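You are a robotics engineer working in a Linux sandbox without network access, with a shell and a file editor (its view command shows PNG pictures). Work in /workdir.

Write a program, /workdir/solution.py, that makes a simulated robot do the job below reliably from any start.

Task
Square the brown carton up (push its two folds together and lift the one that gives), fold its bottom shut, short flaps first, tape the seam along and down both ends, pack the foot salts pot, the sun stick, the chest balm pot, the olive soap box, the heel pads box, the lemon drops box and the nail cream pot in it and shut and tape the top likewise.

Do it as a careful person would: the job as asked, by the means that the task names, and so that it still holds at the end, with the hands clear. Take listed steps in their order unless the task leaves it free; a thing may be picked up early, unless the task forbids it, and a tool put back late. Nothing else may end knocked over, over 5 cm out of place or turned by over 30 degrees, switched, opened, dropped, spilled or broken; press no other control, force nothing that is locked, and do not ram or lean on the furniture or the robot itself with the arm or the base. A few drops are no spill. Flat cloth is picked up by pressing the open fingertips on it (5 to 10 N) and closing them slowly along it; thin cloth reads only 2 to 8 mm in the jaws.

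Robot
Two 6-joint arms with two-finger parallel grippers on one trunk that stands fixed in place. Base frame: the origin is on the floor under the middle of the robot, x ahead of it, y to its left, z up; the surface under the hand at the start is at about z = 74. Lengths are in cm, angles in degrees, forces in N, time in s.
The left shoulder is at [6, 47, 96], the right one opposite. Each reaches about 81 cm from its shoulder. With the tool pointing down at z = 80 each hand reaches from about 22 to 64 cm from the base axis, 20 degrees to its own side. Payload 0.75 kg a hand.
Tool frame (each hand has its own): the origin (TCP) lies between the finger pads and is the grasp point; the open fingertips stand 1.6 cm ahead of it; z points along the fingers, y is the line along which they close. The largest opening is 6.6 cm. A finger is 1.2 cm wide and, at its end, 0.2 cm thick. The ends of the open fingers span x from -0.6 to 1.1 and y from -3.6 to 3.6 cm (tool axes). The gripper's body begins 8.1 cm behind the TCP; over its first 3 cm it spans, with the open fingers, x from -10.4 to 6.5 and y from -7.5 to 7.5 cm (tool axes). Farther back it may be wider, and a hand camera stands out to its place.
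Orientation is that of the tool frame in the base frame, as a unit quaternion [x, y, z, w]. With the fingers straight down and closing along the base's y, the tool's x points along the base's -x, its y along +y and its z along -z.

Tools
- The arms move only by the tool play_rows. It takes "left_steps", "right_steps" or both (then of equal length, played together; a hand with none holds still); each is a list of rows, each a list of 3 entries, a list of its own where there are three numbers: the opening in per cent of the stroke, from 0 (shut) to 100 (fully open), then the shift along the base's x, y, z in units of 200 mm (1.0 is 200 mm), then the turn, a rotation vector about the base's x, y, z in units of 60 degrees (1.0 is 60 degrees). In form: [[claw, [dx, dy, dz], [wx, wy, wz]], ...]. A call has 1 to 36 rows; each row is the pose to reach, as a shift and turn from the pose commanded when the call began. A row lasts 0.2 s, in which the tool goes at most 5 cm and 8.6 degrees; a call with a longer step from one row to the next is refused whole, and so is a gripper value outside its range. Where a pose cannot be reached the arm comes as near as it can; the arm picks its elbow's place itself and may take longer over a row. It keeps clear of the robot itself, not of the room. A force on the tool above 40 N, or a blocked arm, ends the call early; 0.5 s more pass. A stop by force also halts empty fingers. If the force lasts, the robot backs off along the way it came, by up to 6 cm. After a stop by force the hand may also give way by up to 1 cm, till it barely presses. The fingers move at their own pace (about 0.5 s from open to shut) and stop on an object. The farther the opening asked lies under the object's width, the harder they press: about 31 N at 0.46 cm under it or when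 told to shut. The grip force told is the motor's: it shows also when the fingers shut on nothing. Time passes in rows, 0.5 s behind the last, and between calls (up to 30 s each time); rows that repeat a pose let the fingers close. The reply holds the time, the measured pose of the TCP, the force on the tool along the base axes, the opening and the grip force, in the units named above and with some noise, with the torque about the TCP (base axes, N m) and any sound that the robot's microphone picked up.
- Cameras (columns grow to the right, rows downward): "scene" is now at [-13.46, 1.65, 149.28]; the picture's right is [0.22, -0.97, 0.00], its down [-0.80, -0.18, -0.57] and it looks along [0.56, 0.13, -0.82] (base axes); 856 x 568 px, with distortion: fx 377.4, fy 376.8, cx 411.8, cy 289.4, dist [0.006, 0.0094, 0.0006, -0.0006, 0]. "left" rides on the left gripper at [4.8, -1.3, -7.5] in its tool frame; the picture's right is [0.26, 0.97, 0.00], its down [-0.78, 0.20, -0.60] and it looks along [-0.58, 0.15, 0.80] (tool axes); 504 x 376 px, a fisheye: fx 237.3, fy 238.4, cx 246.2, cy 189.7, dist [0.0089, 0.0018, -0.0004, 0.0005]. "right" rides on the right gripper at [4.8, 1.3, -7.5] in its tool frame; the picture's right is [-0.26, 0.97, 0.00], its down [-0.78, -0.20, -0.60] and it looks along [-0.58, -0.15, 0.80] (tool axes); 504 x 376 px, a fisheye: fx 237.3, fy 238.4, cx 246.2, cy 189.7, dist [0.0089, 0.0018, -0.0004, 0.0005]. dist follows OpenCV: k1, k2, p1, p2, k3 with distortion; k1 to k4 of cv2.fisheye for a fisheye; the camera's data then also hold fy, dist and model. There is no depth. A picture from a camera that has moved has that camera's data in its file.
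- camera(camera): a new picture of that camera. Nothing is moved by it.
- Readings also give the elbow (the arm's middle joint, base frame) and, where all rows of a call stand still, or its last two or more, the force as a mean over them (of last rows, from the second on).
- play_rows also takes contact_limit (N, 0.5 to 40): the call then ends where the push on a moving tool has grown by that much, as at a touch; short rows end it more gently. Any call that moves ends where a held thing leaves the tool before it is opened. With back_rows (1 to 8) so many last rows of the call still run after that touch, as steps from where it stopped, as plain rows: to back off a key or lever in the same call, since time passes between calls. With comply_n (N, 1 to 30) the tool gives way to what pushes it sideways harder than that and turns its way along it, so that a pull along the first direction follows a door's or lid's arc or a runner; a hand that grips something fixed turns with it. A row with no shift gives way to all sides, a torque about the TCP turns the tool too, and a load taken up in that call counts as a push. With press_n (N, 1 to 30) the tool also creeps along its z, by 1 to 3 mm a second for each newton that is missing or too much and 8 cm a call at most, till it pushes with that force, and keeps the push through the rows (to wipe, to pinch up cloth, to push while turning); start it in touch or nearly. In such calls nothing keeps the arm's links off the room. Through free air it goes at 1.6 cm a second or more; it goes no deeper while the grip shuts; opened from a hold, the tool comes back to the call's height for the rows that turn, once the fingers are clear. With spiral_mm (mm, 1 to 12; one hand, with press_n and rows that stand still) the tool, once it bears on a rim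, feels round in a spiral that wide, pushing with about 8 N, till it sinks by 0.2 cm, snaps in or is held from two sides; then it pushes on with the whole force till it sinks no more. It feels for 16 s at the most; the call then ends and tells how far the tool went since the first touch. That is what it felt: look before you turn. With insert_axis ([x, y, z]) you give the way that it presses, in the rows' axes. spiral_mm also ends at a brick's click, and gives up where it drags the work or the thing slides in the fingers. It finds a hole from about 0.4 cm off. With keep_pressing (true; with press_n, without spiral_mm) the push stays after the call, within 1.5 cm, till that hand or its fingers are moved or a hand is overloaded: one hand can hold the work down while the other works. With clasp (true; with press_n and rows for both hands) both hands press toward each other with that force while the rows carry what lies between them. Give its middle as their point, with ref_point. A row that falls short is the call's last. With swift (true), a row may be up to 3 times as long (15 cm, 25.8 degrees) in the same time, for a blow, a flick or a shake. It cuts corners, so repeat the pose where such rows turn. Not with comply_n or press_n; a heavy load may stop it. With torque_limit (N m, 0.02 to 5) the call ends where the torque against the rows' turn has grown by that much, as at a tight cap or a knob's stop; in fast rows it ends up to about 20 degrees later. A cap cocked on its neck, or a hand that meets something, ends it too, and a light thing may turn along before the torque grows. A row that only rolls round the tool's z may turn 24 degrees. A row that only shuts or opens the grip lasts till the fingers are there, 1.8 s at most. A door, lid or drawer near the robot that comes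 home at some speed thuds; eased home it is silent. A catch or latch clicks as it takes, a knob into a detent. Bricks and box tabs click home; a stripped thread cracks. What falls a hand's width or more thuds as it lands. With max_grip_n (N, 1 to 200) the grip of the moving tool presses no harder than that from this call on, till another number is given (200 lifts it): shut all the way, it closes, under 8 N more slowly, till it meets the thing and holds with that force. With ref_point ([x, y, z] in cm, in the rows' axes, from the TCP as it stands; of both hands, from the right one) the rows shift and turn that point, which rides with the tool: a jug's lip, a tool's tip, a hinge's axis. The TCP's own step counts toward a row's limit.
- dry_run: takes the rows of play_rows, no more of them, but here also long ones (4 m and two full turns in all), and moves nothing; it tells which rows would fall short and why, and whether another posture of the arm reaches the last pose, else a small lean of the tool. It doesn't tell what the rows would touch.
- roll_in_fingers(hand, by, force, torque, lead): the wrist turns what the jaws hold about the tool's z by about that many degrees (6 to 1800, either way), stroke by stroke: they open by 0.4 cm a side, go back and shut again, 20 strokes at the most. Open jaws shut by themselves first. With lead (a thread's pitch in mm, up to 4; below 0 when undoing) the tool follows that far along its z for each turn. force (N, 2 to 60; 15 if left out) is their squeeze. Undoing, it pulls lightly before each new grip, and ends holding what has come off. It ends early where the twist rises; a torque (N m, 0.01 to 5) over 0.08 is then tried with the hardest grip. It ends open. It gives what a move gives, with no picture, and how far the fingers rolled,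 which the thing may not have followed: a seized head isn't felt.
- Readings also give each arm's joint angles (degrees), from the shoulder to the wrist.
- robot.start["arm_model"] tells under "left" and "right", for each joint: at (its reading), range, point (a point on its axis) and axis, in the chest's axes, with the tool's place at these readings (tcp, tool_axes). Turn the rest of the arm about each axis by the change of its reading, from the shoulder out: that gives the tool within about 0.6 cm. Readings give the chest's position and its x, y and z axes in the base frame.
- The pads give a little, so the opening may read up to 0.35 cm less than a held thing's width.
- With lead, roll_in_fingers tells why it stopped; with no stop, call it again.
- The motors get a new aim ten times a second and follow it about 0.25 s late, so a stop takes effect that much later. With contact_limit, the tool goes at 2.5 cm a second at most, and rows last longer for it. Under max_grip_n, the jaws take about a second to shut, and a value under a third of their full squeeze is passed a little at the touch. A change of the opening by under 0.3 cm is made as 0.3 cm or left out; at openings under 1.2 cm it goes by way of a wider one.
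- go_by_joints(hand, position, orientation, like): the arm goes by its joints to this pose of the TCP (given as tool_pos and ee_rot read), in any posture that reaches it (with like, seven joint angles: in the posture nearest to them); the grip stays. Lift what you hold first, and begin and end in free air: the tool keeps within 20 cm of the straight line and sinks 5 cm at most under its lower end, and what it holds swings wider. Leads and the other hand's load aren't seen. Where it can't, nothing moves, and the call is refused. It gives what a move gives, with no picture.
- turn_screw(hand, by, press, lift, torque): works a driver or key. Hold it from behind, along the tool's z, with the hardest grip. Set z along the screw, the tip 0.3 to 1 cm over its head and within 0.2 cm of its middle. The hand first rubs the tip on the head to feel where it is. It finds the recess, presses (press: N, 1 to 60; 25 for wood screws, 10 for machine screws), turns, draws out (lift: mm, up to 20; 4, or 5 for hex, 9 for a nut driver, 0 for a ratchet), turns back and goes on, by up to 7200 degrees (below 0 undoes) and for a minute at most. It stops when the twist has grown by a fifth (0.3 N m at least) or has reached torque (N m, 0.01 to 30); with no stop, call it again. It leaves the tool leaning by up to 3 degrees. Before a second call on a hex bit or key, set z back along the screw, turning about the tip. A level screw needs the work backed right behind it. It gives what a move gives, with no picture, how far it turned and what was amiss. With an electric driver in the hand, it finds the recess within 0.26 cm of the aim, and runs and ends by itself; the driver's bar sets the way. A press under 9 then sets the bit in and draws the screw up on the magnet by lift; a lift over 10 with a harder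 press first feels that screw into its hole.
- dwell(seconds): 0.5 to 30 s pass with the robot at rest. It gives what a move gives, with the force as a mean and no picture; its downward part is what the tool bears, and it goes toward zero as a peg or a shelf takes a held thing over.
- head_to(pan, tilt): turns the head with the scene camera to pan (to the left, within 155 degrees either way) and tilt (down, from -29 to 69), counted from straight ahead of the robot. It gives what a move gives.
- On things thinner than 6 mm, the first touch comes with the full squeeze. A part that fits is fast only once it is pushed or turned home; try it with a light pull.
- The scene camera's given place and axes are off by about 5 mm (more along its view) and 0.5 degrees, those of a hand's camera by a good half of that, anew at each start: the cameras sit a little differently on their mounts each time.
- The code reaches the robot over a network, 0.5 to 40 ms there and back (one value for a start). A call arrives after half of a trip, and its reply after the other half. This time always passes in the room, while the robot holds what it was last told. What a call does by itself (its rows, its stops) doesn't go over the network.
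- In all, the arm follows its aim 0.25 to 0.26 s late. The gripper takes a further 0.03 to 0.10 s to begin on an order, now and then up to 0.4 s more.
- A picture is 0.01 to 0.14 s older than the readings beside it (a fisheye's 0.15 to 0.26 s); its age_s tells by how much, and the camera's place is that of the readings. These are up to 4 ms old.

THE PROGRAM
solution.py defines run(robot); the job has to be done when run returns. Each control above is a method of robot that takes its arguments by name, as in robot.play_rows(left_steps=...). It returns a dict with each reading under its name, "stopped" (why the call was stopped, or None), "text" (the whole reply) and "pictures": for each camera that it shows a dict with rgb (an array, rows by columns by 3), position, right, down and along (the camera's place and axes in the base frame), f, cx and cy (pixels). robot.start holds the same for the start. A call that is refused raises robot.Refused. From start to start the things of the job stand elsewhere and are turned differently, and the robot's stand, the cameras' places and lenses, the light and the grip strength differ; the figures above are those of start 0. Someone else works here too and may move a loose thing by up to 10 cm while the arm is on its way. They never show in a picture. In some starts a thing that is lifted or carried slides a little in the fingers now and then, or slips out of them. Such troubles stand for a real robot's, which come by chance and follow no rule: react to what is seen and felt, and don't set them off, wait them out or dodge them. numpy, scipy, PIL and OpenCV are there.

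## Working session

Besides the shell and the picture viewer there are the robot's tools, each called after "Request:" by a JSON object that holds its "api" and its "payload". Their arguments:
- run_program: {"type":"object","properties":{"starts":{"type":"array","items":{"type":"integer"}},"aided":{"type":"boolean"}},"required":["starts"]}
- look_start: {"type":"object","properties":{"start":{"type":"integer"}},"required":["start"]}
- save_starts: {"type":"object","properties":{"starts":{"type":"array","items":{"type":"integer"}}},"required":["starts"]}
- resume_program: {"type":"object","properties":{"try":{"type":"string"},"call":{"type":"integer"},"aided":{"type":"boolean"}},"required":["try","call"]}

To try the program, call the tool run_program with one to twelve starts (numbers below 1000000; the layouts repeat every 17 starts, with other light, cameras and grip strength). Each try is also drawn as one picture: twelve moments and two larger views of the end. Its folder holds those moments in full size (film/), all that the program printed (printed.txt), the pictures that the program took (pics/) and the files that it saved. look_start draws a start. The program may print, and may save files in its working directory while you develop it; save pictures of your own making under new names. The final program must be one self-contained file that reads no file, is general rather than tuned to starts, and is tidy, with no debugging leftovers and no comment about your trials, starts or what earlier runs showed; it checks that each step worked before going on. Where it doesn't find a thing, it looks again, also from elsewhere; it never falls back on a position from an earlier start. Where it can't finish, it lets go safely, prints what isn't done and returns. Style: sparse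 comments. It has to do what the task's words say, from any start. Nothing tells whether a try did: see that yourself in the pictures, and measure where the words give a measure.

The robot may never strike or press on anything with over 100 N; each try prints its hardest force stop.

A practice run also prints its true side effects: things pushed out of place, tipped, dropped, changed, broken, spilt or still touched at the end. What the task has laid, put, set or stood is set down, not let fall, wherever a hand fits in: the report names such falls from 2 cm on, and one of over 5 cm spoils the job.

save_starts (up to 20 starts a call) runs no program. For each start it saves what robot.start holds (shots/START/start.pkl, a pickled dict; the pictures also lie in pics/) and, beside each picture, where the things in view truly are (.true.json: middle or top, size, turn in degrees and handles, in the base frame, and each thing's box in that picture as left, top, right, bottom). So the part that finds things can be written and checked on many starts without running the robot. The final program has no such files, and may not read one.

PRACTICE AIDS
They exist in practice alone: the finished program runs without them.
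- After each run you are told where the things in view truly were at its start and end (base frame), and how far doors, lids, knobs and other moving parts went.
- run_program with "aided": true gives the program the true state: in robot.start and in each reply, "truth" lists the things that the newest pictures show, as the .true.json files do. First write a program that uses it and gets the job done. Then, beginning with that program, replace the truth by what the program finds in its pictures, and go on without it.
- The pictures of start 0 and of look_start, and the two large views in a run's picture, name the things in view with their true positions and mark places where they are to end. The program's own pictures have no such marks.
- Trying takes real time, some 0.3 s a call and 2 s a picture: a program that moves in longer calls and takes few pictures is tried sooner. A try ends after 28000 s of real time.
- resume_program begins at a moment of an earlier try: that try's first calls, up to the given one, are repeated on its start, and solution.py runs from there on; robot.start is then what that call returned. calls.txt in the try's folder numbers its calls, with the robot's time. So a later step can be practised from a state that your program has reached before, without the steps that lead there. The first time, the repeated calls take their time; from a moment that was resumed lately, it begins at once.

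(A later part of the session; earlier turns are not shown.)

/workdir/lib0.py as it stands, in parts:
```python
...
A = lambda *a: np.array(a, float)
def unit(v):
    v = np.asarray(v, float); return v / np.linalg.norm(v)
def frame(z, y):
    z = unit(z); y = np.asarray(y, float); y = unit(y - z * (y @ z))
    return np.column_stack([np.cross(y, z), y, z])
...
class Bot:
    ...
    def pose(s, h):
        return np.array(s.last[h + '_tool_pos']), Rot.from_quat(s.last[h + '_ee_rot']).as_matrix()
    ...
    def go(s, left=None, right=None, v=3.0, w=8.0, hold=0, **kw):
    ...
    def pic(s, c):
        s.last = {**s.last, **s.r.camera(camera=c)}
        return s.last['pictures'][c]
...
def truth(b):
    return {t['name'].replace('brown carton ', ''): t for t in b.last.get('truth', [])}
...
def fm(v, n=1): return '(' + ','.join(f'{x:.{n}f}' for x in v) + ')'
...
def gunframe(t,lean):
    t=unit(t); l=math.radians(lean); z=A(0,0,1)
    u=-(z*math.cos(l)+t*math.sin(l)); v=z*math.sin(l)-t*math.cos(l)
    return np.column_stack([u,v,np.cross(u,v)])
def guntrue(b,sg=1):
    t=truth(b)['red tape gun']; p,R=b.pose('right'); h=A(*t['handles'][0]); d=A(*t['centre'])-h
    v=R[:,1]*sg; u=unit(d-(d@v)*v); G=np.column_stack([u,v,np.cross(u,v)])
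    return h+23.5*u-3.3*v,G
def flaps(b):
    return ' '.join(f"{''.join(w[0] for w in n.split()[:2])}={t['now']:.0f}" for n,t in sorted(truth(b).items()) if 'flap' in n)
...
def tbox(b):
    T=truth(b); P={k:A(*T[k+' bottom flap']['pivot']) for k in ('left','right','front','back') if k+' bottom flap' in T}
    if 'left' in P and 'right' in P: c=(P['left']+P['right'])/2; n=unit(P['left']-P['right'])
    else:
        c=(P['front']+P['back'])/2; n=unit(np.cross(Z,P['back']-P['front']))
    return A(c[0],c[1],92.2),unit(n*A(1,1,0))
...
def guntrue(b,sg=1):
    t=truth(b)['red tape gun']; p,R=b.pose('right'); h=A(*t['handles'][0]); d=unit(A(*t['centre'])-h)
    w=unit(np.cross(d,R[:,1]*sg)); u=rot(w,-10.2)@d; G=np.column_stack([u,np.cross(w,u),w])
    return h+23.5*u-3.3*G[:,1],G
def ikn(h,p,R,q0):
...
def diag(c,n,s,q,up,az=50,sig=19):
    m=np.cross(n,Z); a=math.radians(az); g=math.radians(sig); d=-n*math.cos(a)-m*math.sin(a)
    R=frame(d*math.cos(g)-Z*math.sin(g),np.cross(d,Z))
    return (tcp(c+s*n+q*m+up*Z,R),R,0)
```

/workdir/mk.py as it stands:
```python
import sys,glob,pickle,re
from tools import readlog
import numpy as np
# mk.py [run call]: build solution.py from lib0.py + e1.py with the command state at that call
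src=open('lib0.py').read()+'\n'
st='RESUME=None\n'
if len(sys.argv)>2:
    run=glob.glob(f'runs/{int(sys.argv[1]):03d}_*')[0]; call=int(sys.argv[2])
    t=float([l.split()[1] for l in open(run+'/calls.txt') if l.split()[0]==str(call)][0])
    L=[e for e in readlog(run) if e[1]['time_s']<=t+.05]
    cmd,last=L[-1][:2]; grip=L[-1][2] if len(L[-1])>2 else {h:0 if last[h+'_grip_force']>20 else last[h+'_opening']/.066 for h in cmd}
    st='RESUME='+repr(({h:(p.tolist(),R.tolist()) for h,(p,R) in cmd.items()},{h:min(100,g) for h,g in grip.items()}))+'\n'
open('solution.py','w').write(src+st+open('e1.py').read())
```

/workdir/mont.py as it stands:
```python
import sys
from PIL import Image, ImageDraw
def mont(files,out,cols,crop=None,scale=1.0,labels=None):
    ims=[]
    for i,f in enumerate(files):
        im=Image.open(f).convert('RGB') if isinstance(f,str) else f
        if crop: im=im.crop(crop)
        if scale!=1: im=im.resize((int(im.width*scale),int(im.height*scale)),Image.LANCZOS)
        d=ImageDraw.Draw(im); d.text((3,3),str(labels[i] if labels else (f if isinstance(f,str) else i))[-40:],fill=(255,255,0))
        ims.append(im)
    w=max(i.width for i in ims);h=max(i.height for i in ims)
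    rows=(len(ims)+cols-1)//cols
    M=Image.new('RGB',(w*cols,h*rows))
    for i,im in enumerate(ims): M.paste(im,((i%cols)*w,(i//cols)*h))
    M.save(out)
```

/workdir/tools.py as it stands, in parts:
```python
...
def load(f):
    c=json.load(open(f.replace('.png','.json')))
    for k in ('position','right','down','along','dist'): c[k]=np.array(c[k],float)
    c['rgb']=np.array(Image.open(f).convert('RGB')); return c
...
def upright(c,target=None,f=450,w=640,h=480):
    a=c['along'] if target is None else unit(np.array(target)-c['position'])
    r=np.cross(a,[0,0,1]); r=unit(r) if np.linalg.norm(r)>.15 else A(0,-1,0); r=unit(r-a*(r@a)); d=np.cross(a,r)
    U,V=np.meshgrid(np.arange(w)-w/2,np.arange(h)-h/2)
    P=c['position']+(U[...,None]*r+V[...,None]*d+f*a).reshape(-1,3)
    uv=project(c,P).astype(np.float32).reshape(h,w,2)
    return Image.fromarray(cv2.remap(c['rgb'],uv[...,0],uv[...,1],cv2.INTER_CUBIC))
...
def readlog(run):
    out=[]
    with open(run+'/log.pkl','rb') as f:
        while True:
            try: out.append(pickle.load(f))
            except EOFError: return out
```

Request:
{"api": "resume_program", "payload": {"try": "043_start3", "call": 231, "aided": true}}

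```text
start 3: the program ran to its end; ended at 438 s after 36 calls; force stops 0; side effects: pk gun is still touched; pk carton back bottom is still touched; pk gun does not stay where it was left; picture: runs/046_start3/film.png
truly, at the start (base frame, cm): foot salts pot middle [63.8, 16.5, 77.7], turned -75.0 degrees; brown carton inside top [36.1, 1.3, 82.7], turned -88.0 degrees; sun stick middle [45.9, -31.3, 78.8], turned -70.0 degrees; chest balm pot middle [45.6, 22.1, 77.0], turned -33.0 degrees; olive soap box middle [37.2, 29.0, 78.6], turned -160.0 degrees; heel pads box middle [58.2, -21.8, 78.4], turned 118.0 degrees; lemon drops box middle [31.8, -27.7, 77.9], turned 34.0 degrees; nail cream pot middle [31.4, 22.3, 77.4], turned 12.0 degrees; brown carton back bottom flap middle [32.2, -13.8, 76.0], turned to 0.0 degrees (shut 90.0, open 0.0); brown carton back wall middle [41.1, -13.5, 76.0], turned to 178.0 degrees (shut 90.0, open 0.0); packing board middle [40.8, -6.1, 74.4], turned -88.0 degrees; brown carton front bottom flap middle [31.7, 1.2, 75.1], turned to 0.0 degrees (shut 90.0, open 0.0); brown carton back top flap middle [50.0, -13.3, 76.0], turned to 0.0 degrees (shut 90.0, open 0.0); brown carton left bottom flap middle [32.0, 4.7, 75.7], turned to 0.0 degrees (shut 90.0, open 0.0); brown carton left wall middle [40.5, 4.9, 75.7], turned to 2.0 degrees (shut 90.0, open 0.0); brown carton front top flap middle [49.5, 1.7, 75.1], turned to 0.0 degrees (shut 90.0, open 0.0)
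truly, at the end (base frame, cm): brown carton middle [31.5, -13.8, 87.5], turned -37.0 degrees; foot salts pot middle [63.8, 16.5, 77.7], turned -75.0 degrees; brown carton inside top [36.1, -7.6, 92.0], turned -37.0 degrees; sun stick middle [46.0, -32.1, 78.8], turned -70.0 degrees; chest balm pot middle [46.4, 21.0, 77.0], turned -30.0 degrees; olive soap box middle [37.5, 28.2, 78.6], turned -160.0 degrees; heel pads box middle [58.3, -22.7, 78.4], turned 118.0 degrees; lemon drops box middle [32.0, -28.7, 77.9], turned 32.0 degrees; nail cream pot middle [31.7, 21.5, 77.4], turned 11.0 degrees; brown carton back bottom flap middle [38.9, -4.9, 92.6], turned to 90.2 degrees (shut 90.0, open 0.0); brown carton back wall middle [41.2, -1.9, 87.5], turned to 92.6 degrees (shut 90.0, open 0.0); red tape gun middle [19.2, 3.7, 102.6], turned -40.0 degrees; brown carton front bottom flap middle [33.7, -10.7, 92.6], turned to 90.1 degrees (shut 90.0, open 0.0); brown carton left bottom flap middle [30.3, -3.5, 92.2], turned to 89.9 degrees (shut 90.0, open 0.0); brown carton right wall middle [45.3, -14.5, 87.5], turned to 87.4 degrees (shut 90.0, open 0.0); brown carton left wall middle [27.4, -1.1, 87.5], turned to 87.4 degrees (shut 90.0, open 0.0)
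truly, parts that move: brown carton back bottom flap turns from 90 (shut) to 0 (open) degrees: 0 at the start, 0 to 90.3 on the way, 90.2 at the end; brown carton back wall turns from 90 (shut) to 0 (open) degrees: 178 at the start, 92.6 to 178 on the way, 92.6 at the end; brown carton front bottom flap turns from 90 (shut) to 0 (open) degrees: 0 at the start, 0 to 90.1 on the way, 90.1 at the end; brown carton back top flap turns from 90 (shut) to 0 (open) degrees: 0 at the start, 0 to 8.1 on the way, 7.8 at the end; brown carton left bottom flap turns from 90 (shut) to 0 (open) degrees: 0 at the start, 0 to 90 on the way, 89.9 at the end; brown carton left wall turns from 90 (shut) to 0 (open) degrees: 2 at the start, 2 to 87.4 on the way, 87.4 at the end; brown carton front top flap turns from 90 (shut) to 0 (open) degrees: 0 at the start, 0 to 1.7 on the way, 1.5 at the end; brown carton left top flap turns from 90 (shut) to 0 (open) degrees: 0 at the start, 0 to 0 on the way, 0 at the end
(-14, -4.5, 0) roller (-14.1,0.4,-3.9) lean -0 side -0 d (-0.2,0.2,-2.5) F (-9,11,-3) 2.18 bb=90 fb=90 
(-8.5, -4.5, 0) roller (-12.7,-0.3,-3.7) lean 7 side -0 d (-2.0,-0.2,-2.1) F (-11,10,-2) 2.19 bb=90 fb=90 rip
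(-8.5, -2.5, 0) roller (-12.9,-0.5,-2.6) lean 7 side -1 d (-2.1,-0.4,-3.0) F (-5,1,-11) 2.19 bb=90 fb=90 rip
(-8.5, -0.5, 0) roller (-12.7,-0.3,-0.2) lean 7 side -1 d (-2.0,-0.4,-2.6) F (-4,-1,-10) 2.19 bb=90 fb=90 rip
(-9, 0, 0) roller (-12.4,0.3,0.9) lean 6 side 0 d (-1.4,-0.3,-2.0) F (-2,-1,-6) 2.19 bb=90 fb=90 
(-7.5, -1, 0) roller (-12.3,0.6,1.0) lean 8 side 1 d (-2.4,-0.3,-0.9) F (-12,9,5) 2.21 bb=90 fb=90 rip
(-5, -1.5, 0) roller (-12.5,0.2,0.9) lean 15 side 1 d (-2.7,-0.4,-0.3) F (-12,9,5) 2.3 bb=90 fb=90 
(-2, -1.5, 0) roller (-11.5,-1.2,1.5) lean 20 side -3 d (-2.6,-0.2,-0.3) F (-11,8,6) 2.45 bb=90 fb=90 
shift roller (-9.6,-1.1,1.5) lean 18 side -3 d (-1.7,-0.0,-0.2) F (-6,5,6) 2.47 bb=90 fb=90 
(2, -1.5, 10) roller (-1.7,-1.0,1.8) lean 20 side -6 d (-0.4,0.2,-0.4) F (-1,4,2) 2.3 bb=90 bt=8  
(6, -1.5, 20) roller (3.6,-0.9,1.9) lean 28 side -6 d (-0.1,-0.1,-0.6) F (-2,-5,-1) 2.24 bb=90 bt=8  snap
(10, -1.5, 35) roller (8.3,-0.7,1.9) lean 42 side -6 d (-0.1,-0.1,-1.1) F (-5,-8,-5) 2.24 bb=90 bt=8  
(13, -1, 45) roller (12.3,-0.4,2.0) lean 49 side -6 d (-0.1,-0.1,-1.2) F (-7,-9,-6) 2.19 bb=90 fb=90 
(14.5, -1, 50) roller (14.8,-0.4,1.1) lean 51 side -7 d (0.0,-0.1,-1.4) F (-7,-8,-6) 2.18 bb=90 fb=90 
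(14, -5, 50) roller (14.6,-0.2,-2.4) lean 50 side -6 d (0.3,-0.2,-0.7) F (1,0,0) 2.18 bb=90 fb=90 
(array([36.35, -7.85, 92.2 ]), array([-0.78,  0.63,  0.  ]))
```

```bash
cd /workdir; python3 -c "
from tools import *
fs=sorted(glob.glob('runs/046_start3/pics/*left.png'))[-4:]
sc=sorted(glob.glob('runs/046_start3/pics/*scene.png'))
print(fs)
mont([Image.open(f) for f in fs]+[upright(load(x),[33,-5,95],f=700,w=504,h=376) for x in (sc[-6],sc[-1])],'v/a.png',3)
"
```

```text
['runs/046_start3/pics/309_left.png', 'runs/046_start3/pics/312_left.png', 'runs/046_start3/pics/317_left.png', 'runs/046_start3/pics/322_left.png']
```

View /workdir/v/a.png

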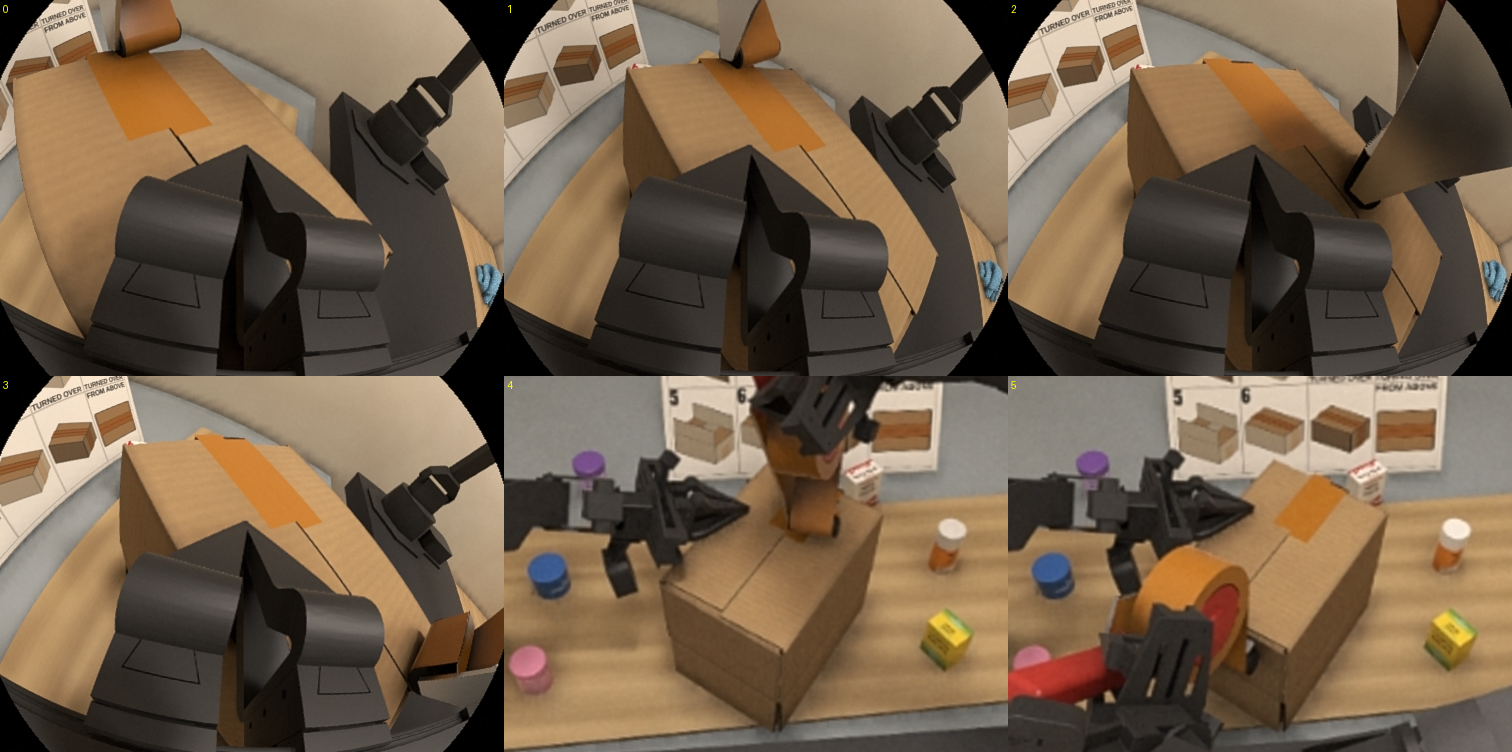

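```bash
cd /workdir; python3 -c "
from tools import *
sc=sorted(glob.glob('runs/046_start3/pics/*scene.png'))
print([s[-13:-10] for s in sc])
mont([upright(load(x),[43,-13,92],f=1100,w=380,h=300) for x in sc[1:9]],'v/a.png',4,labels=sc[1:9])
"
```

```text
['291', '294', '296', '298', '300', '302', '304', '306', '308', '311', '314', '316', '319', '321', '324', '326']
```

View /workdir/v/a.png

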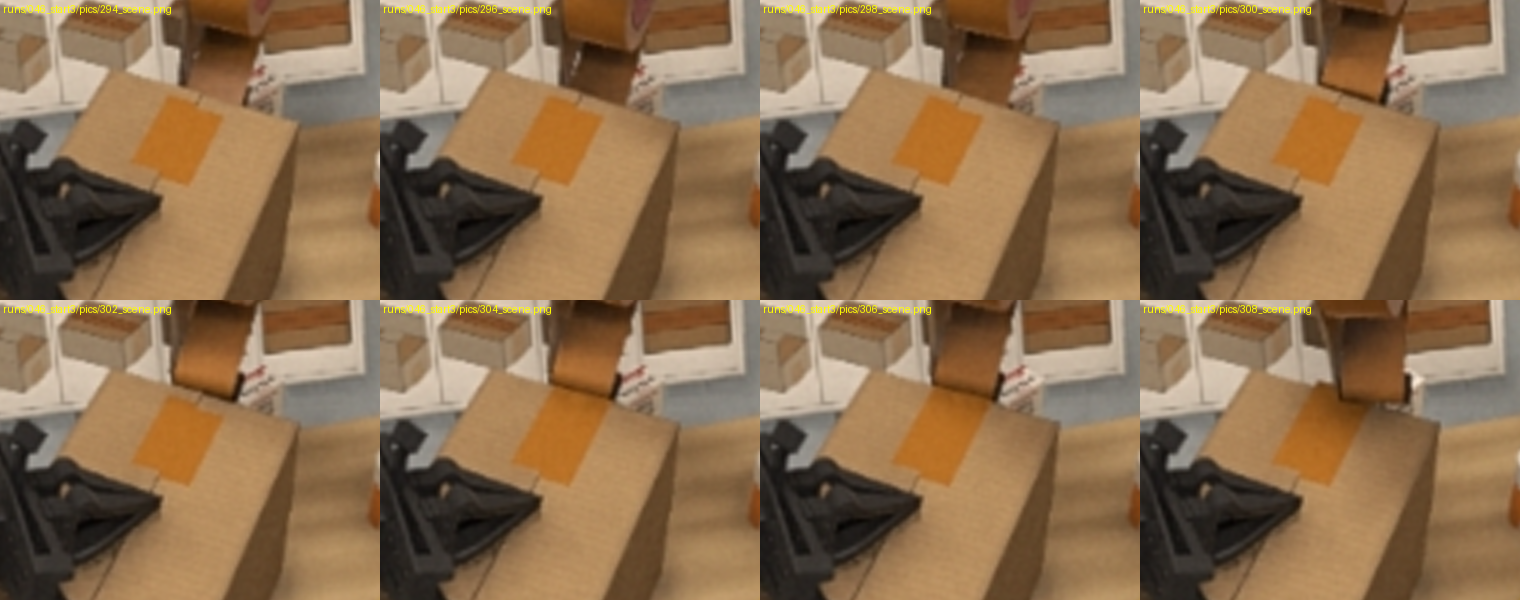

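```bash
cd /workdir; python3 -c "
from tools import *
L=[]
for r in (43,44,45,46):
    sc=sorted(glob.glob('runs/%03d_start3/pics/*scene.png'%r)); L+=[sc[0],sc[1],sc[-1]]
mont([upright(load(x),[40,-11,92],f=800,w=380,h=260) for x in L],'v/a.png',3,labels=L)
"; head -3 runs/046_start3/calls.txt; tail -2 runs/046_start3/calls.txt; tail -1 runs/045_start3/calls.txt
```

```text
1 1.1 s head_to
2 3.2 s play_rows
3 3.2 s camera
266 437.6 s play_rows
267 437.6 s camera
266 430.4 s camera
```

View /workdir/v/a.png

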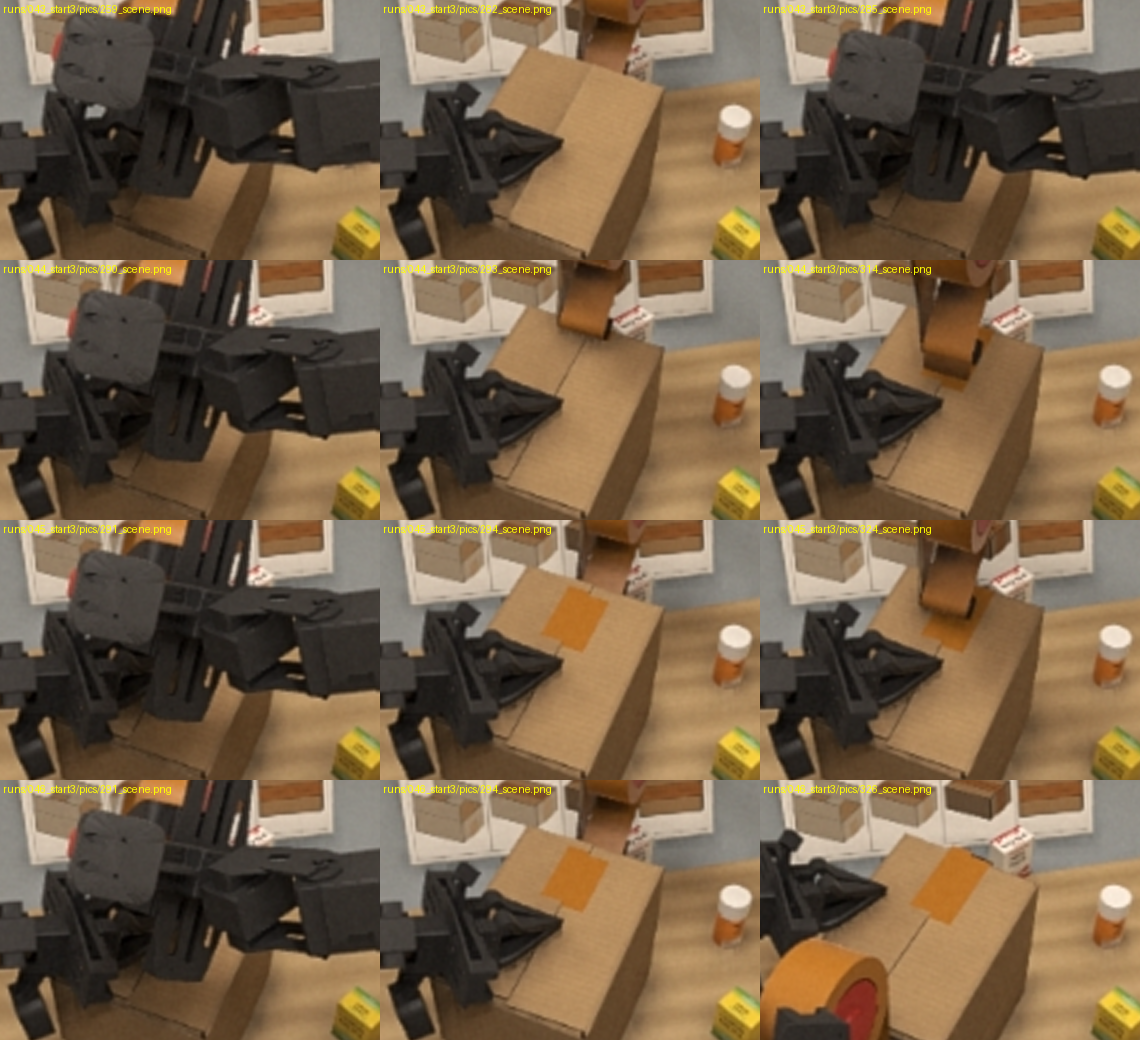

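```bash
cd /workdir; cat > e1.py <<'E'
def run(robot):
    b=Bot(robot); b.pic('scene')
    po,Ro=A(-19.02,3.35,-1.22),frame([.57,0,-.82],[0,-1,0])
    c,n=A(37.4,-9.35,92.2),unit(A(-.85,.53,0)); m=np.cross(n,Z); B=np.column_stack([n,m,Z])
    bias=A(0,.2,3.3)
    def T(s,dz,l): G=gunframe(n,l); return (c+B@(A(s,0,dz)+bias)+G@po,G@Ro,0)
    def rep(tag,cam=0):
        b.pic('scene'); r=None
        try: c1,n1=tbox(b)
        except KeyError: c1,n1=c,n
        if 'red tape gun' in truth(b):
            o,G=guntrue(b,-1); B1=np.column_stack([n1,np.cross(n1,Z),Z]); r=(o-c1)@B1; u=G[:,0]@B1
            print(tag,'roller',fm(r),f'lean {math.degrees(math.atan2(-u[0],-u[2])):.0f} side {math.degrees(u[1]):.0f} box',fm(((c1-c)@B)[:2]),end=' ')
        print('d',fm((b.pose('right')[0]-b.cmd['right'][0])@B),'F',fm(A(*b.last['right_ft_force'])@B,0),flaps(b)[:11],b.last.pop('heard',''))
        if cam: b.pic('left')
        return r
    def mv(*pts,**k):
        b.go(right=[T(*p) for p in pts],v=.5,w=4,hold=2); r=rep(pts[-1],**k)
        if r is not None: bias[1]-=.5*r[1]
    b.go(right=[T(-16,4,10),T(-16,-4.5,0)],v=3); mv((-14,-4.5,0))
    mv((-8.5,-4.5,0)); mv((-8.5,-2.5,0)); mv((-8.5,-.3,0)); mv((-9.5,1,0)); mv((-8.5,0,5)); mv((-6,-2,5)); mv((-4,-2.5,5)); mv((-2,-2.5,5),cam=1)
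    b.go(left=[diag(c,n,2.5,-2,2),diag(c,n,0,5,2),diag(c,n,0,5,-1.5)],v=1,hold=2); rep('shift',cam=1)
    mv((2,-3,10)); mv((6,-3.3,15),cam=1); mv((9,-3.3,25)); mv((11,-3,35),cam=1); mv((13,-2,45)); mv((14,-2,50),cam=1); mv((13,-4,50))
E
python3 mk.py 42 203
```

```text
(no output)
```

Request:
{"api": "resume_program", "payload": {"try": "042_start3", "call": 203, "aided": true}}

```text
start 3: the program ran to its end; ended at 412 s after 41 calls; force stops 0; side effects: pk gun is still touched; pk carton back bottom is still touched; pk gun does not stay where it was left; picture: runs/047_start3/film.png
truly, at the start (base frame, cm): foot salts pot middle [63.8, 16.5, 77.7], turned -75.0 degrees; brown carton inside top [36.1, 1.3, 82.7], turned -88.0 degrees; sun stick middle [45.9, -31.3, 78.8], turned -70.0 degrees; chest balm pot middle [45.6, 22.1, 77.0], turned -33.0 degrees; olive soap box middle [37.2, 29.0, 78.6], turned -160.0 degrees; heel pads box middle [58.2, -21.8, 78.4], turned 118.0 degrees; lemon drops box middle [31.8, -27.7, 77.9], turned 34.0 degrees; nail cream pot middle [31.4, 22.3, 77.4], turned 12.0 degrees; brown carton back bottom flap middle [32.2, -13.8, 76.0], turned to 0.0 degrees (shut 90.0, open 0.0); brown carton back wall middle [41.1, -13.5, 76.0], turned to 178.0 degrees (shut 90.0, open 0.0); packing board middle [40.8, -6.1, 74.4], turned -88.0 degrees; brown carton front bottom flap middle [31.7, 1.2, 75.1], turned to 0.0 degrees (shut 90.0, open 0.0); brown carton back top flap middle [50.0, -13.3, 76.0], turned to 0.0 degrees (shut 90.0, open 0.0); brown carton left bottom flap middle [32.0, 4.7, 75.7], turned to 0.0 degrees (shut 90.0, open 0.0); brown carton left wall middle [40.5, 4.9, 75.7], turned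 to 2.0 degrees (shut 90.0, open 0.0); brown carton front top flap middle [49.5, 1.7, 75.1], turned to 0.0 degrees (shut 90.0, open 0.0)
truly, at the end (base frame, cm): brown carton middle [33.1, -15.7, 87.5], turned -32.0 degrees; foot salts pot middle [63.8, 16.5, 77.7], turned -75.0 degrees; brown carton inside top [37.3, -9.2, 92.0], turned -32.0 degrees; sun stick middle [46.0, -32.1, 78.8], turned -70.0 degrees; chest balm pot middle [46.4, 21.0, 77.0], turned -30.0 degrees; olive soap box middle [37.5, 28.2, 78.6], turned -160.0 degrees; heel pads box middle [58.3, -22.7, 78.4], turned 118.0 degrees; lemon drops box middle [32.0, -28.7, 77.9], turned 32.0 degrees; nail cream pot middle [31.7, 21.5, 77.4], turned 11.0 degrees; brown carton back bottom flap middle [39.9, -6.3, 92.6], turned to 90.0 degrees (shut 90.0, open 0.0); brown carton back wall middle [41.9, -3.1, 87.5], turned to 92.6 degrees (shut 90.0, open 0.0); red tape gun middle [20.4, 4.4, 103.6], turned -42.0 degrees; brown carton left bottom flap middle [31.2, -5.6, 92.2], turned to 90.0 degrees (shut 90.0, open 0.0); brown carton front bottom flap middle [35.2, -12.5, 92.6], turned to 90.3 degrees (shut 90.0, open 0.0); brown carton left wall middle [28.1, -3.4, 87.5], turned to 87.4 degrees (shut 90.0, open 0.0); brown carton right wall middle [47.0, -15.4, 87.5], turned to 87.4 degrees (shut 90.0, open 0.0)
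truly, parts that move: brown carton back bottom flap turns from 90 (shut) to 0 (open) degrees: 0 at the start, 0 to 90.1 on the way, 90 at the end; brown carton back wall turns from 90 (shut) to 0 (open) degrees: 178 at the start, 92.6 to 178 on the way, 92.6 at the end; brown carton front bottom flap turns from 90 (shut) to 0 (open) degrees: 0 at the start, 0 to 90.3 on the way, 90.3 at the end; brown carton back top flap turns from 90 (shut) to 0 (open) degrees: 0 at the start, 0 to 6.7 on the way, 6.7 at the end; brown carton left bottom flap turns from 90 (shut) to 0 (open) degrees: 0 at the start, 0 to 90 on the way, 90 at the end; brown carton left wall turns from 90 (shut) to 0 (open) degrees: 2 at the start, 2 to 87.4 on the way, 87.4 at the end; brown carton front top flap turns from 90 (shut) to 0 (open) degrees: 0 at the start, 0 to 2.1 on the way, 1.7 at the end; brown carton right bottom flap turns from 90 (shut) to 0 (open) degrees: 89.7 at the start, 89.7 to 90 on the way, 90 at the end
(-14, -4.5, 0) roller (-13.9,0.3,-3.9) lean -0 side -1 box (-0.0,0.0) d (-0.2,0.4,-2.5) F (-9,11,-3) bb=90 fb=85 
(-8.5, -4.5, 0) roller (-13.0,-0.6,-3.8) lean 8 side -1 box (-0.0,0.0) d (-2.0,-0.3,-2.2) F (-11,10,-2) bb=90 fb=85 rip
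(-8.5, -2.5, 0) roller (-12.8,-0.7,-2.3) lean 8 side -2 box (-0.0,0.0) d (-2.0,-0.5,-2.7) F (-4,-1,-11) bb=90 fb=85 rip
(-8.5, -0.3, 0) roller (-12.6,0.3,0.7) lean 7 side -0 box (-0.0,0.0) d (-1.9,-0.4,-1.9) F (-3,-3,-7) bb=90 fb=85 rip
(-9.5, 1, 0) roller (-10.0,1.1,2.4) lean 2 side 2 box (-0.0,0.0) d (-0.2,-0.1,-1.6) F (5,-7,-9) bb=90 fb=85 
(-8.5, 0, 5) roller (-8.9,1.4,1.8) lean 6 side 3 box (-0.0,0.0) d (-0.3,0.4,-1.2) F (-5,9,3) bb=90 fb=90 rip
(-6, -2, 5) roller (-7.3,1.3,1.9) lean 8 side 5 box (-0.0,0.0) d (-0.6,0.2,0.8) F (-6,6,11) bb=90 fb=90 
(-4, -2.5, 5) roller (-5.1,0.8,1.9) lean 7 side 6 box (-0.0,0.0) d (-0.6,0.1,1.3) F (-5,6,13) bb=90 fb=90 rip
(-2, -2.5, 5) roller (-3.3,0.5,1.9) lean 7 side 6 box (-0.0,0.0) d (-0.8,0.2,1.3) F (-5,5,13) bb=90 fb=90 rip
shift roller (-3.1,0.2,1.8) lean 7 side 5 box (-0.0,0.0) d (-0.6,0.2,1.3) F (-3,4,12) bb=90 fb=90 
(2, -3, 10) roller (1.1,-1.7,1.7) lean 13 side 0 box (-0.1,0.1) d (-0.4,0.2,1.4) F (-2,5,12) bb=90 fb=90 rip, rip
(6, -3.3, 15) roller (2.9,-1.5,1.8) lean 24 side -0 box (-0.1,0.1) d (-0.5,0.1,1.2) F (-2,-2,9) bb=90 fb=90 
(9, -3.3, 25) roller (5.5,-2.5,1.9) lean 37 side -5 box (-0.1,0.0) d (-0.4,0.1,0.0) F (-4,-6,2) bb=90 bt=7  
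(11, -3, 35) roller (8.5,-2.3,2.0) lean 46 side -6 box (-0.1,0.0) d (-0.3,-0.1,-0.6) F (-5,-7,-1) bb=90 bt=7  
(13, -2, 45) roller (14.1,-1.5,-0.0) lean 44 side -6 box (-0.1,0.0) d (-0.0,-0.1,-1.4) F (-7,-8,-5) bb=90 fb=90 snap
(14, -2, 50) roller (15.4,-1.0,-0.2) lean 49 side -7 box (-0.1,0.0) d (0.0,-0.2,-1.4) F (-5,-6,-4) bb=90 fb=90 
(13, -4, 50) roller (14.7,0.0,-1.6) lean 49 side -5 box (-0.1,0.0) d (0.3,-0.1,-0.8) F (1,0,0) bb=90 fb=90
```

```bash
cd /workdir; python3 -c "
from tools import *
fs=sorted(glob.glob('runs/047_start3/pics/*left.png'))[-4:]
sc=sorted(glob.glob('runs/047_start3/pics/*scene.png'))
mont([Image.open(f) for f in fs]+[upright(load(x),[33,-5,95],f=700,w=504,h=376) for x in (sc[-5],sc[-1])],'v/a.png',3)
"
```

```text
(no output)
```

View /workdir/v/a.png

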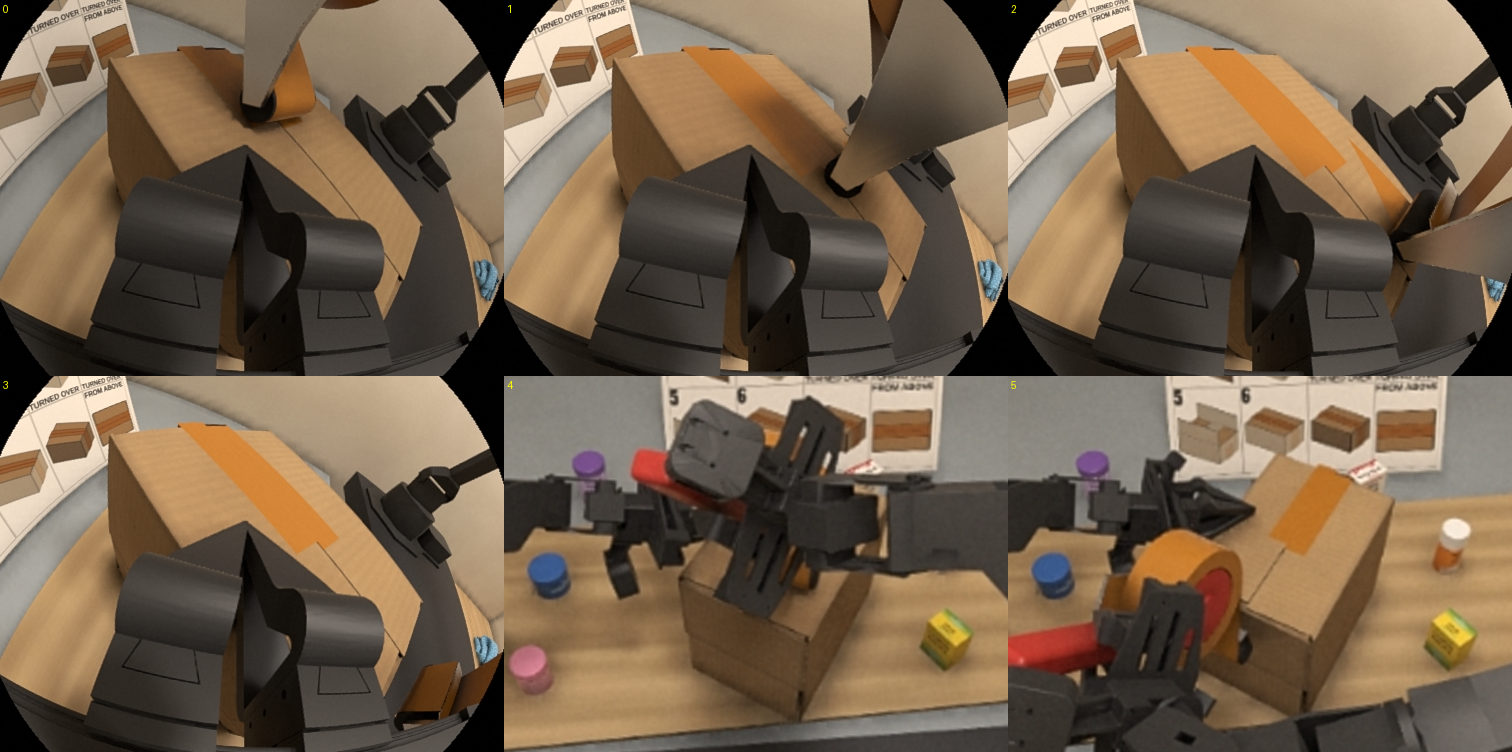

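```bash
cd /workdir; python3 - <<'E'
s=open('e1.py').read()
i=s.index("    def mv(")
s=s[:i]+'''    def mv(*pts,g=0,**k):
        b.go(right=[T(*p) for p in pts],v=.6,w=4,hold=2); r=rep(pts[-1],**k)
        if r is not None: bias[1]-=g*r[1]
    b.go(right=[T(-16,4,10),T(-16,-4.5,0)],v=3); mv((-14,-4.5,0))
    mv((-8.5,-4.5,0)); mv((-8.5,-2.5,0)); mv((-8.5,-.3,0)); bias[1]=-.7; mv((-9.5,1,0)); mv((-9,-1,0)); mv((-6,-1.5,0)); mv((-2,-1.7,0))
    b.go(left=[diag(c,n,2.5,-2,2),diag(c,n,0,5.5,2),diag(c,n,0,5.5,-1.5)],v=1,hold=2)
    mv((2,-1.7,0),g=.3); mv((6,-1.7,0),g=.3); mv((9,-1.7,0),g=.3); mv((11.3,-1.5,0),cam=1); mv((11,.5,0)); mv((12,.5,60),g=1); mv((14,-1,60),g=1); mv((14,-3,60),g=1)
    mv((10.5,-2.5,60)); mv((10.5,-5,60)); mv((10.5,-6.5,60),cam=1)
'''
open('e1.py','w').write(s)
E
python3 mk.py 42 203
```

```text
(no output)
```

Request:
{"api": "resume_program", "payload": {"try": "042_start3", "call": 203, "aided": true}}

```text
start 3: the program ran to its end; ended at 417 s after 43 calls; force stops 0; side effects: pk carton back is still touched; pk carton back bottom is still touched; pk gun is still touched; picture: runs/048_start3/film.png
truly, at the start (base frame, cm): foot salts pot middle [63.8, 16.5, 77.7], turned -75.0 degrees; brown carton inside top [36.1, 1.3, 82.7], turned -88.0 degrees; sun stick middle [45.9, -31.3, 78.8], turned -70.0 degrees; chest balm pot middle [45.6, 22.1, 77.0], turned -33.0 degrees; olive soap box middle [37.2, 29.0, 78.6], turned -160.0 degrees; heel pads box middle [58.2, -21.8, 78.4], turned 118.0 degrees; lemon drops box middle [31.8, -27.7, 77.9], turned 34.0 degrees; nail cream pot middle [31.4, 22.3, 77.4], turned 12.0 degrees; brown carton back bottom flap middle [32.2, -13.8, 76.0], turned to 0.0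 degrees (shut 90.0, open 0.0); brown carton back wall middle [41.1, -13.5, 76.0], turned to 178.0 degrees (shut 90.0, open 0.0); packing board middle [40.8, -6.1, 74.4], turned -88.0 degrees; brown carton front bottom flap middle [31.7, 1.2, 75.1], turned to 0.0 degrees (shut 90.0, open 0.0); brown carton back top flap middle [50.0, -13.3, 76.0], turned to 0.0 degrees (shut 90.0, open 0.0); brown carton left bottom flap middle [32.0, 4.7, 75.7], turned to 0.0 degrees (shut 90.0, open 0.0); brown carton left wall middle [40.5, 4.9, 75.7], turned to 2.0 degrees (shut 90.0, open 0.0); brown carton front top flap middle [49.5, 1.7, 75.1], turned to 0.0 degrees (shut 90.0, open 0.0)
truly, at the end (base frame, cm): brown carton middle [25.8, -5.2, 87.5], turned -78.0 degrees; foot salts pot middle [63.8, 16.5, 77.7], turned -75.0 degrees; sun stick middle [46.0, -32.1, 78.8], turned -70.0 degrees; chest balm pot middle [46.4, 21.0, 77.0], turned -30.0 degrees; olive soap box middle [37.5, 28.2, 78.6], turned -160.0 degrees; heel pads box middle [58.3, -22.7, 78.4], turned 118.0 degrees; lemon drops box middle [32.0, -28.7, 77.9], turned 32.0 degrees; nail cream pot middle [31.7, 21.5, 77.4], turned 11.0 degrees; brown carton back bottom flap middle [37.2, -2.9, 92.6], turned to 90.0 degrees (shut 90.0, open 0.0); brown carton back wall middle [40.9, -2.2, 87.5], turned to 90.6 degrees (shut 90.0, open 0.0); red tape gun middle [22.2, 10.0, 103.1], turned -33.0 degrees; brown carton right bottom flap middle [34.9, -10.9, 92.2], turned to 89.7 degrees (shut 90.0, open 0.0); brown carton left bottom flap middle [31.8, 3.5, 92.2], turned to 89.7 degrees (shut 90.0, open 0.0); brown carton front bottom flap middle [28.1, -4.7, 95.6], turned to 37.4 degrees (shut 90.0, open 0.0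); brown carton right wall middle [35.6, -14.6, 87.5], turned to 89.4 degrees (shut 90.0, open 0.0); brown carton left wall middle [31.1, 7.3, 87.5], turned to 89.4 degrees (shut 90.0, open 0.0)
truly, parts that move: brown carton back bottom flap turns from 90 (shut) to 0 (open) degrees: 0 at the start, 0 to 90.3 on the way, 90 at the end; brown carton back wall turns from 90 (shut) to 0 (open) degrees: 178 at the start, 90.6 to 178 on the way, 90.6 at the end; brown carton front bottom flap turns from 90 (shut) to 0 (open) degrees: 0 at the start, -1.8 to 85.4 on the way, 37.4 at the end; brown carton back top flap turns from 90 (shut) to 0 (open) degrees: 0 at the start, 0 to 6.3 on the way, 6.3 at the end; brown carton left bottom flap turns from 90 (shut) to 0 (open) degrees: 0 at the start, 0 to 90 on the way, 89.7 at the end; brown carton left wall turns from 90 (shut) to 0 (open) degrees: 2 at the start, 2 to 89.4 on the way, 89.4 at the end; brown carton front top flap turns from 90 (shut) to 0 (open) degrees: 0 at the start, 0 to 2.1 on the way, 1.9 at the end; brown carton right bottom flap turns from 90 (shut) to 0 (open) degrees: 89.7 at the start, 89.4 to 95.5 on the way, 89.7 at the end
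(-14, -4.5, 0) roller (-14.0,0.2,-3.9) lean -0 side -1 box (-0.0,0.0) d (-0.3,0.3,-2.6) F (-9,10,-3) bb=90 fb=85 
(-8.5, -4.5, 0) roller (-12.8,-0.6,-3.8) lean 7 side -1 box (-0.0,0.0) d (-2.0,-0.3,-2.2) F (-11,11,-2) bb=90 fb=85 rip
(-8.5, -2.5, 0) roller (-12.8,-0.9,-2.6) lean 8 side -2 box (-0.0,0.0) d (-2.0,-0.5,-3.0) F (-6,2,-11) bb=90 fb=85 rip
(-8.5, -0.3, 0) roller (-12.8,-0.8,-0.3) lean 7 side -2 box (-0.0,0.0) d (-2.0,-0.3,-2.9) F (-5,1,-10) bb=90 fb=85 rip
(-9.5, 1, 0) roller (-11.9,-0.8,1.5) lean 5 side -1 box (-0.0,0.0) d (-0.8,0.2,-2.4) F (-3,4,-6) bb=90 fb=85 
(-9, -1, 0) roller (-12.7,-1.1,0.4) lean 7 side -1 box (-0.0,0.0) d (-1.5,-0.1,-1.5) F (-10,9,1) bb=90 fb=85 
(-6, -1.5, 0) roller (-12.6,-1.4,-0.7) lean 12 side -1 box (-0.0,0.0) d (-2.6,-0.3,-2.0) F (-13,11,-1) bb=90 fb=85 
(-2, -1.7, 0) roller (-12.6,-2.0,-0.4) lean 21 side -5 box (0.4,-0.5) d (-3.1,-0.5,-2.1) F (-12,8,-3) bb=90 fb=85 
(2, -1.7, 0) roller (-13.1,-2.7,0.5) lean 21 side -7 box (4.7,3.4) d (-2.1,0.0,-1.8) F (-10,8,0) bb=80 fb=53 
(6, -1.7, 0) roller (-10.1,-4.3,1.5) lean 23 side -7 box (5.6,3.1) d (-1.3,-0.1,-1.2) F (-5,-5,-4) bb=81 fb=33 
(9, -1.7, 0) roller (-2.6,-3.7,0.5) lean 9 side -3 box (6.8,2.8) d (-0.1,-0.1,-0.9) F (-0,-5,-5) bb=79 fb=37 
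(11.3, -1.5, 0) roller (-0.3,-4.0,0.2) lean 9 side -2 box (6.7,2.8) d (-0.6,-0.0,-1.2) F (-2,-9,-9) bb=79 fb=38 snap
(11, 0.5, 0) roller (0.4,-3.0,1.7) lean 7 side 1 box (6.7,2.8) d (-0.3,0.0,-1.6) F (-1,-9,-11) bb=79 fb=38 
(12, 0.5, 60) roller (1.7,-3.5,3.5) lean 55 side 35 box (6.8,2.7) d (-1.0,0.2,-1.1) F (-9,-7,-4) bb=80 bt=6  
(14, -1, 60) roller (5.8,-2.2,3.5) lean 58 side 37 box (6.8,2.6) d (-0.6,0.3,-0.3) F (-9,-10,1) bb=80 fb=11 
(14, -3, 60) roller (7.6,-1.0,2.4) lean 60 side 38 box (6.8,2.6) d (0.3,-0.1,-0.2) F (-7,-11,3) bb=81 fb=27 
(10.5, -2.5, 60) roller (7.6,-0.9,2.2) lean 60 side 38 box (6.6,2.7) d (3.6,-0.9,-0.8) F (14,7,5) bb=83 fb=28 
(10.5, -5, 60) roller (7.1,-0.1,1.9) lean 62 side 39 box (6.5,2.7) d (2.8,-0.7,0.9) F (9,2,11) bb=90 fb=35 
(10.5, -6.5, 60) roller (7.1,0.3,1.9) lean 66 side 40 box (6.5,2.7) d (3.0,-0.7,1.5) F (8,2,12) bb=90 fb=37
```

```bash
cd /workdir; cat > k6.py <<'E'
from tools import *
import re,sys
po,Ro=A(-19.02,3.35,-1.22),frame([.57,0,-.82],[0,-1,0])
c,n=A(37.4,-9.35,92.2),unit(A(-.85,.53,0)); m=np.cross(n,Z); B=np.column_stack([n,m,Z])
for run in sys.argv[1:]:
    run=glob.glob(f'runs/{int(run):03d}_*')[0]
    L=readlog(run); P=[l for l in open(run+'/printed.txt') if 'roller' in l]
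    k=0
    for l in P:
        tr=A(*eval(re.search(r'roller (\(.*?\))',l)[1])); d=A(*eval(re.search(r' d (\(.*?\))',l)[1]))
        while k<len(L) and np.abs((A(*L[k][1]['right_tool_pos'])-L[k][0]['right'][0])@B-d).max()>.11: k+=1
        if k>=len(L): break
        r=L[k][1]; R=Rot.from_quat(r['right_ee_rot']).as_matrix(); G=R@Ro.T; o=(A(*r['right_tool_pos'])-G@po-c)@B
        pc,Rc=L[k][0]['right']; oc=(pc-Rc@Ro.T@po-c)@B
        dq=np.delete(A(*r['right_joint angles']),2)-ikn('right',pc,Rc,np.delete(A(*r['right_joint angles']),2))
        print('cmd',fm(oc),'read',fm(o),'true-read',fm(tr-o),'dq',fm(dq),'M',fm(A(*r['right_wrist_torque'])@B,1)); k+=1
E
python3 k6.py 47 43
```

```text
cmd (-14.0,0.2,-1.2) read (-13.6,-0.1,-3.6) true-read (-0.3,0.4,-0.3) dq (0.1,2.2,0.8,0.5,-0.5,-0.4) M (0.0,0.3,0.2)
cmd (-8.5,0.1,-1.2) read (-11.5,-0.9,-3.5) true-read (-1.5,0.3,-0.3) dq (-1.9,2.0,0.6,-0.0,-0.8,-4.6) M (0.0,-0.5,0.2)
cmd (-8.5,0.4,0.8) read (-11.4,-0.9,-2.0) true-read (-1.4,0.2,-0.3) dq (-1.8,1.8,1.7,-0.4,-1.1,-4.3) M (-0.2,-0.7,-0.1)
cmd (-8.5,0.7,3.0) read (-11.2,-0.1,1.0) true-read (-1.4,0.4,-0.3) dq (-1.7,1.3,1.1,-0.5,-1.0,-3.5) M (-0.2,-0.6,-0.1)
cmd (-9.5,0.6,4.3) read (-9.4,0.0,2.8) true-read (-0.6,1.1,-0.4) dq (-0.1,0.4,1.7,-0.1,-0.6,0.0) M (-0.2,-0.1,-0.1)
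cmd (-8.5,0.1,3.3) read (-8.5,0.2,2.1) true-read (-0.4,1.2,-0.3) dq (-0.3,1.4,0.3,1.1,-0.3,-0.7) M (0.1,0.2,0.1)
cmd (-6.0,-0.6,1.3) read (-6.8,0.1,2.1) true-read (-0.5,1.2,-0.2) dq (-0.8,0.1,-0.7,1.4,-0.8,-1.4) M (0.2,0.2,0.1)
cmd (-4.0,-1.3,0.8) read (-4.8,-0.4,2.1) true-read (-0.3,1.2,-0.2) dq (-0.8,-0.5,-0.7,1.5,-1.0,-1.6) M (0.1,0.1,0.1)
cmd (-2.0,-1.7,0.8) read (-3.1,-0.7,2.1) true-read (-0.2,1.2,-0.2) dq (-1.1,-0.2,-0.9,1.7,-1.0,-2.1) M (0.1,0.1,0.1)
cmd (-2.0,-1.7,0.8) read (-2.7,-0.7,2.0) true-read (-0.4,0.9,-0.2) dq (-0.8,-0.3,-0.8,1.6,-1.0,-1.6) M (0.1,0.1,0.1)
cmd (2.0,-2.0,0.3) read (1.2,-0.9,1.7) true-read (-0.1,-0.8,0.0) dq (-0.4,-0.5,-0.6,-0.3,-1.4,-0.9) M (-0.1,-0.1,0.1)
cmd (6.0,-1.1,-0.0) read (4.1,-0.3,1.3) true-read (-1.2,-1.2,0.5) dq (-0.6,-0.8,0.0,-1.9,-1.4,-3.0) M (-0.1,-0.6,0.1)
cmd (9.0,-0.3,0.0) read (7.3,-0.2,0.4) true-read (-1.8,-2.3,1.5) dq (-0.4,-0.2,0.5,-1.4,-0.7,-3.4) M (-0.0,-0.5,0.3)
cmd (11.0,0.9,0.3) read (9.9,0.7,0.1) true-read (-1.4,-3.0,1.9) dq (-0.3,-0.1,1.3,-0.6,-0.8,-1.9) M (0.0,-0.2,0.2)
cmd (13.0,2.1,1.3) read (13.3,1.7,-0.3) true-read (0.8,-3.2,0.3) dq (-0.2,0.3,1.5,0.4,-0.9,1.7) M (-0.1,0.5,0.1)
cmd (14.0,2.8,1.3) read (14.4,2.4,-0.3) true-read (1.0,-3.4,0.1) dq (-0.0,0.3,1.5,0.5,-0.7,2.0) M (-0.0,0.4,-0.1)
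cmd (13.0,3.3,-0.7) read (13.6,3.2,-1.7) true-read (1.1,-3.2,0.1) dq (0.1,0.4,0.5,0.5,-0.6,1.3) M (0.1,0.3,-0.2)
cmd (-14.0,0.2,-1.2) read (-13.6,-0.1,-3.6) true-read (-0.4,0.4,-0.3) dq (0.1,2.2,0.8,0.5,-0.5,-0.4) M (0.0,0.3,0.2)
cmd (-10.3,0.2,-1.2) read (-12.2,-0.5,-3.5) true-read (-0.6,0.3,-0.2) dq (-1.3,2.2,0.5,0.1,-0.6,-3.1) M (-0.0,-0.3,0.2)
cmd (-10.3,0.2,1.3) read (-12.1,-0.9,-1.7) true-read (-0.7,0.1,-0.3) dq (-1.3,2.0,1.6,-0.2,-1.0,-3.1) M (-0.2,-0.5,-0.1)
cmd (-10.3,0.2,3.3) read (-12.1,-0.7,0.4) true-read (-0.6,0.2,-0.2) dq (-1.2,2.0,1.5,-0.3,-1.0,-2.7) M (-0.3,-0.4,-0.1)
cmd (-11.0,0.2,4.8) read (-10.7,-0.2,2.2) true-read (-0.8,0.3,-0.2) dq (-0.2,2.0,1.2,0.6,-0.1,-0.4) M (0.1,0.2,0.1)
cmd (-11.0,0.2,4.5) read (-10.5,-0.0,2.2) true-read (-0.3,0.6,0.1) dq (-0.1,1.9,0.7,1.0,-0.1,0.1) M (0.1,0.4,-0.0)
cmd (-10.5,0.2,3.3) read (-11.2,-0.1,1.7) true-read (-0.1,0.9,0.3) dq (-1.0,1.4,0.8,-0.2,-0.9,-0.5) M (-0.1,0.0,0.2)
cmd (-8.0,0.2,2.0) read (-8.2,0.3,1.7) true-read (0.0,0.9,0.4) dq (-0.7,-0.1,0.6,-0.1,-1.3,-0.3) M (-0.0,0.1,0.2)
cmd (-5.5,-0.5,2.0) read (-5.9,-0.3,1.7) true-read (-0.1,0.8,0.4) dq (-0.8,0.4,0.3,-0.2,-1.3,-0.8) M (-0.0,0.0,0.2)
cmd (-3.0,-0.8,2.0) read (-3.4,-1.0,1.5) true-read (0.0,0.8,0.3) dq (-0.6,-0.0,0.9,-0.0,-1.1,-1.2) M (0.0,-0.0,0.2)
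```

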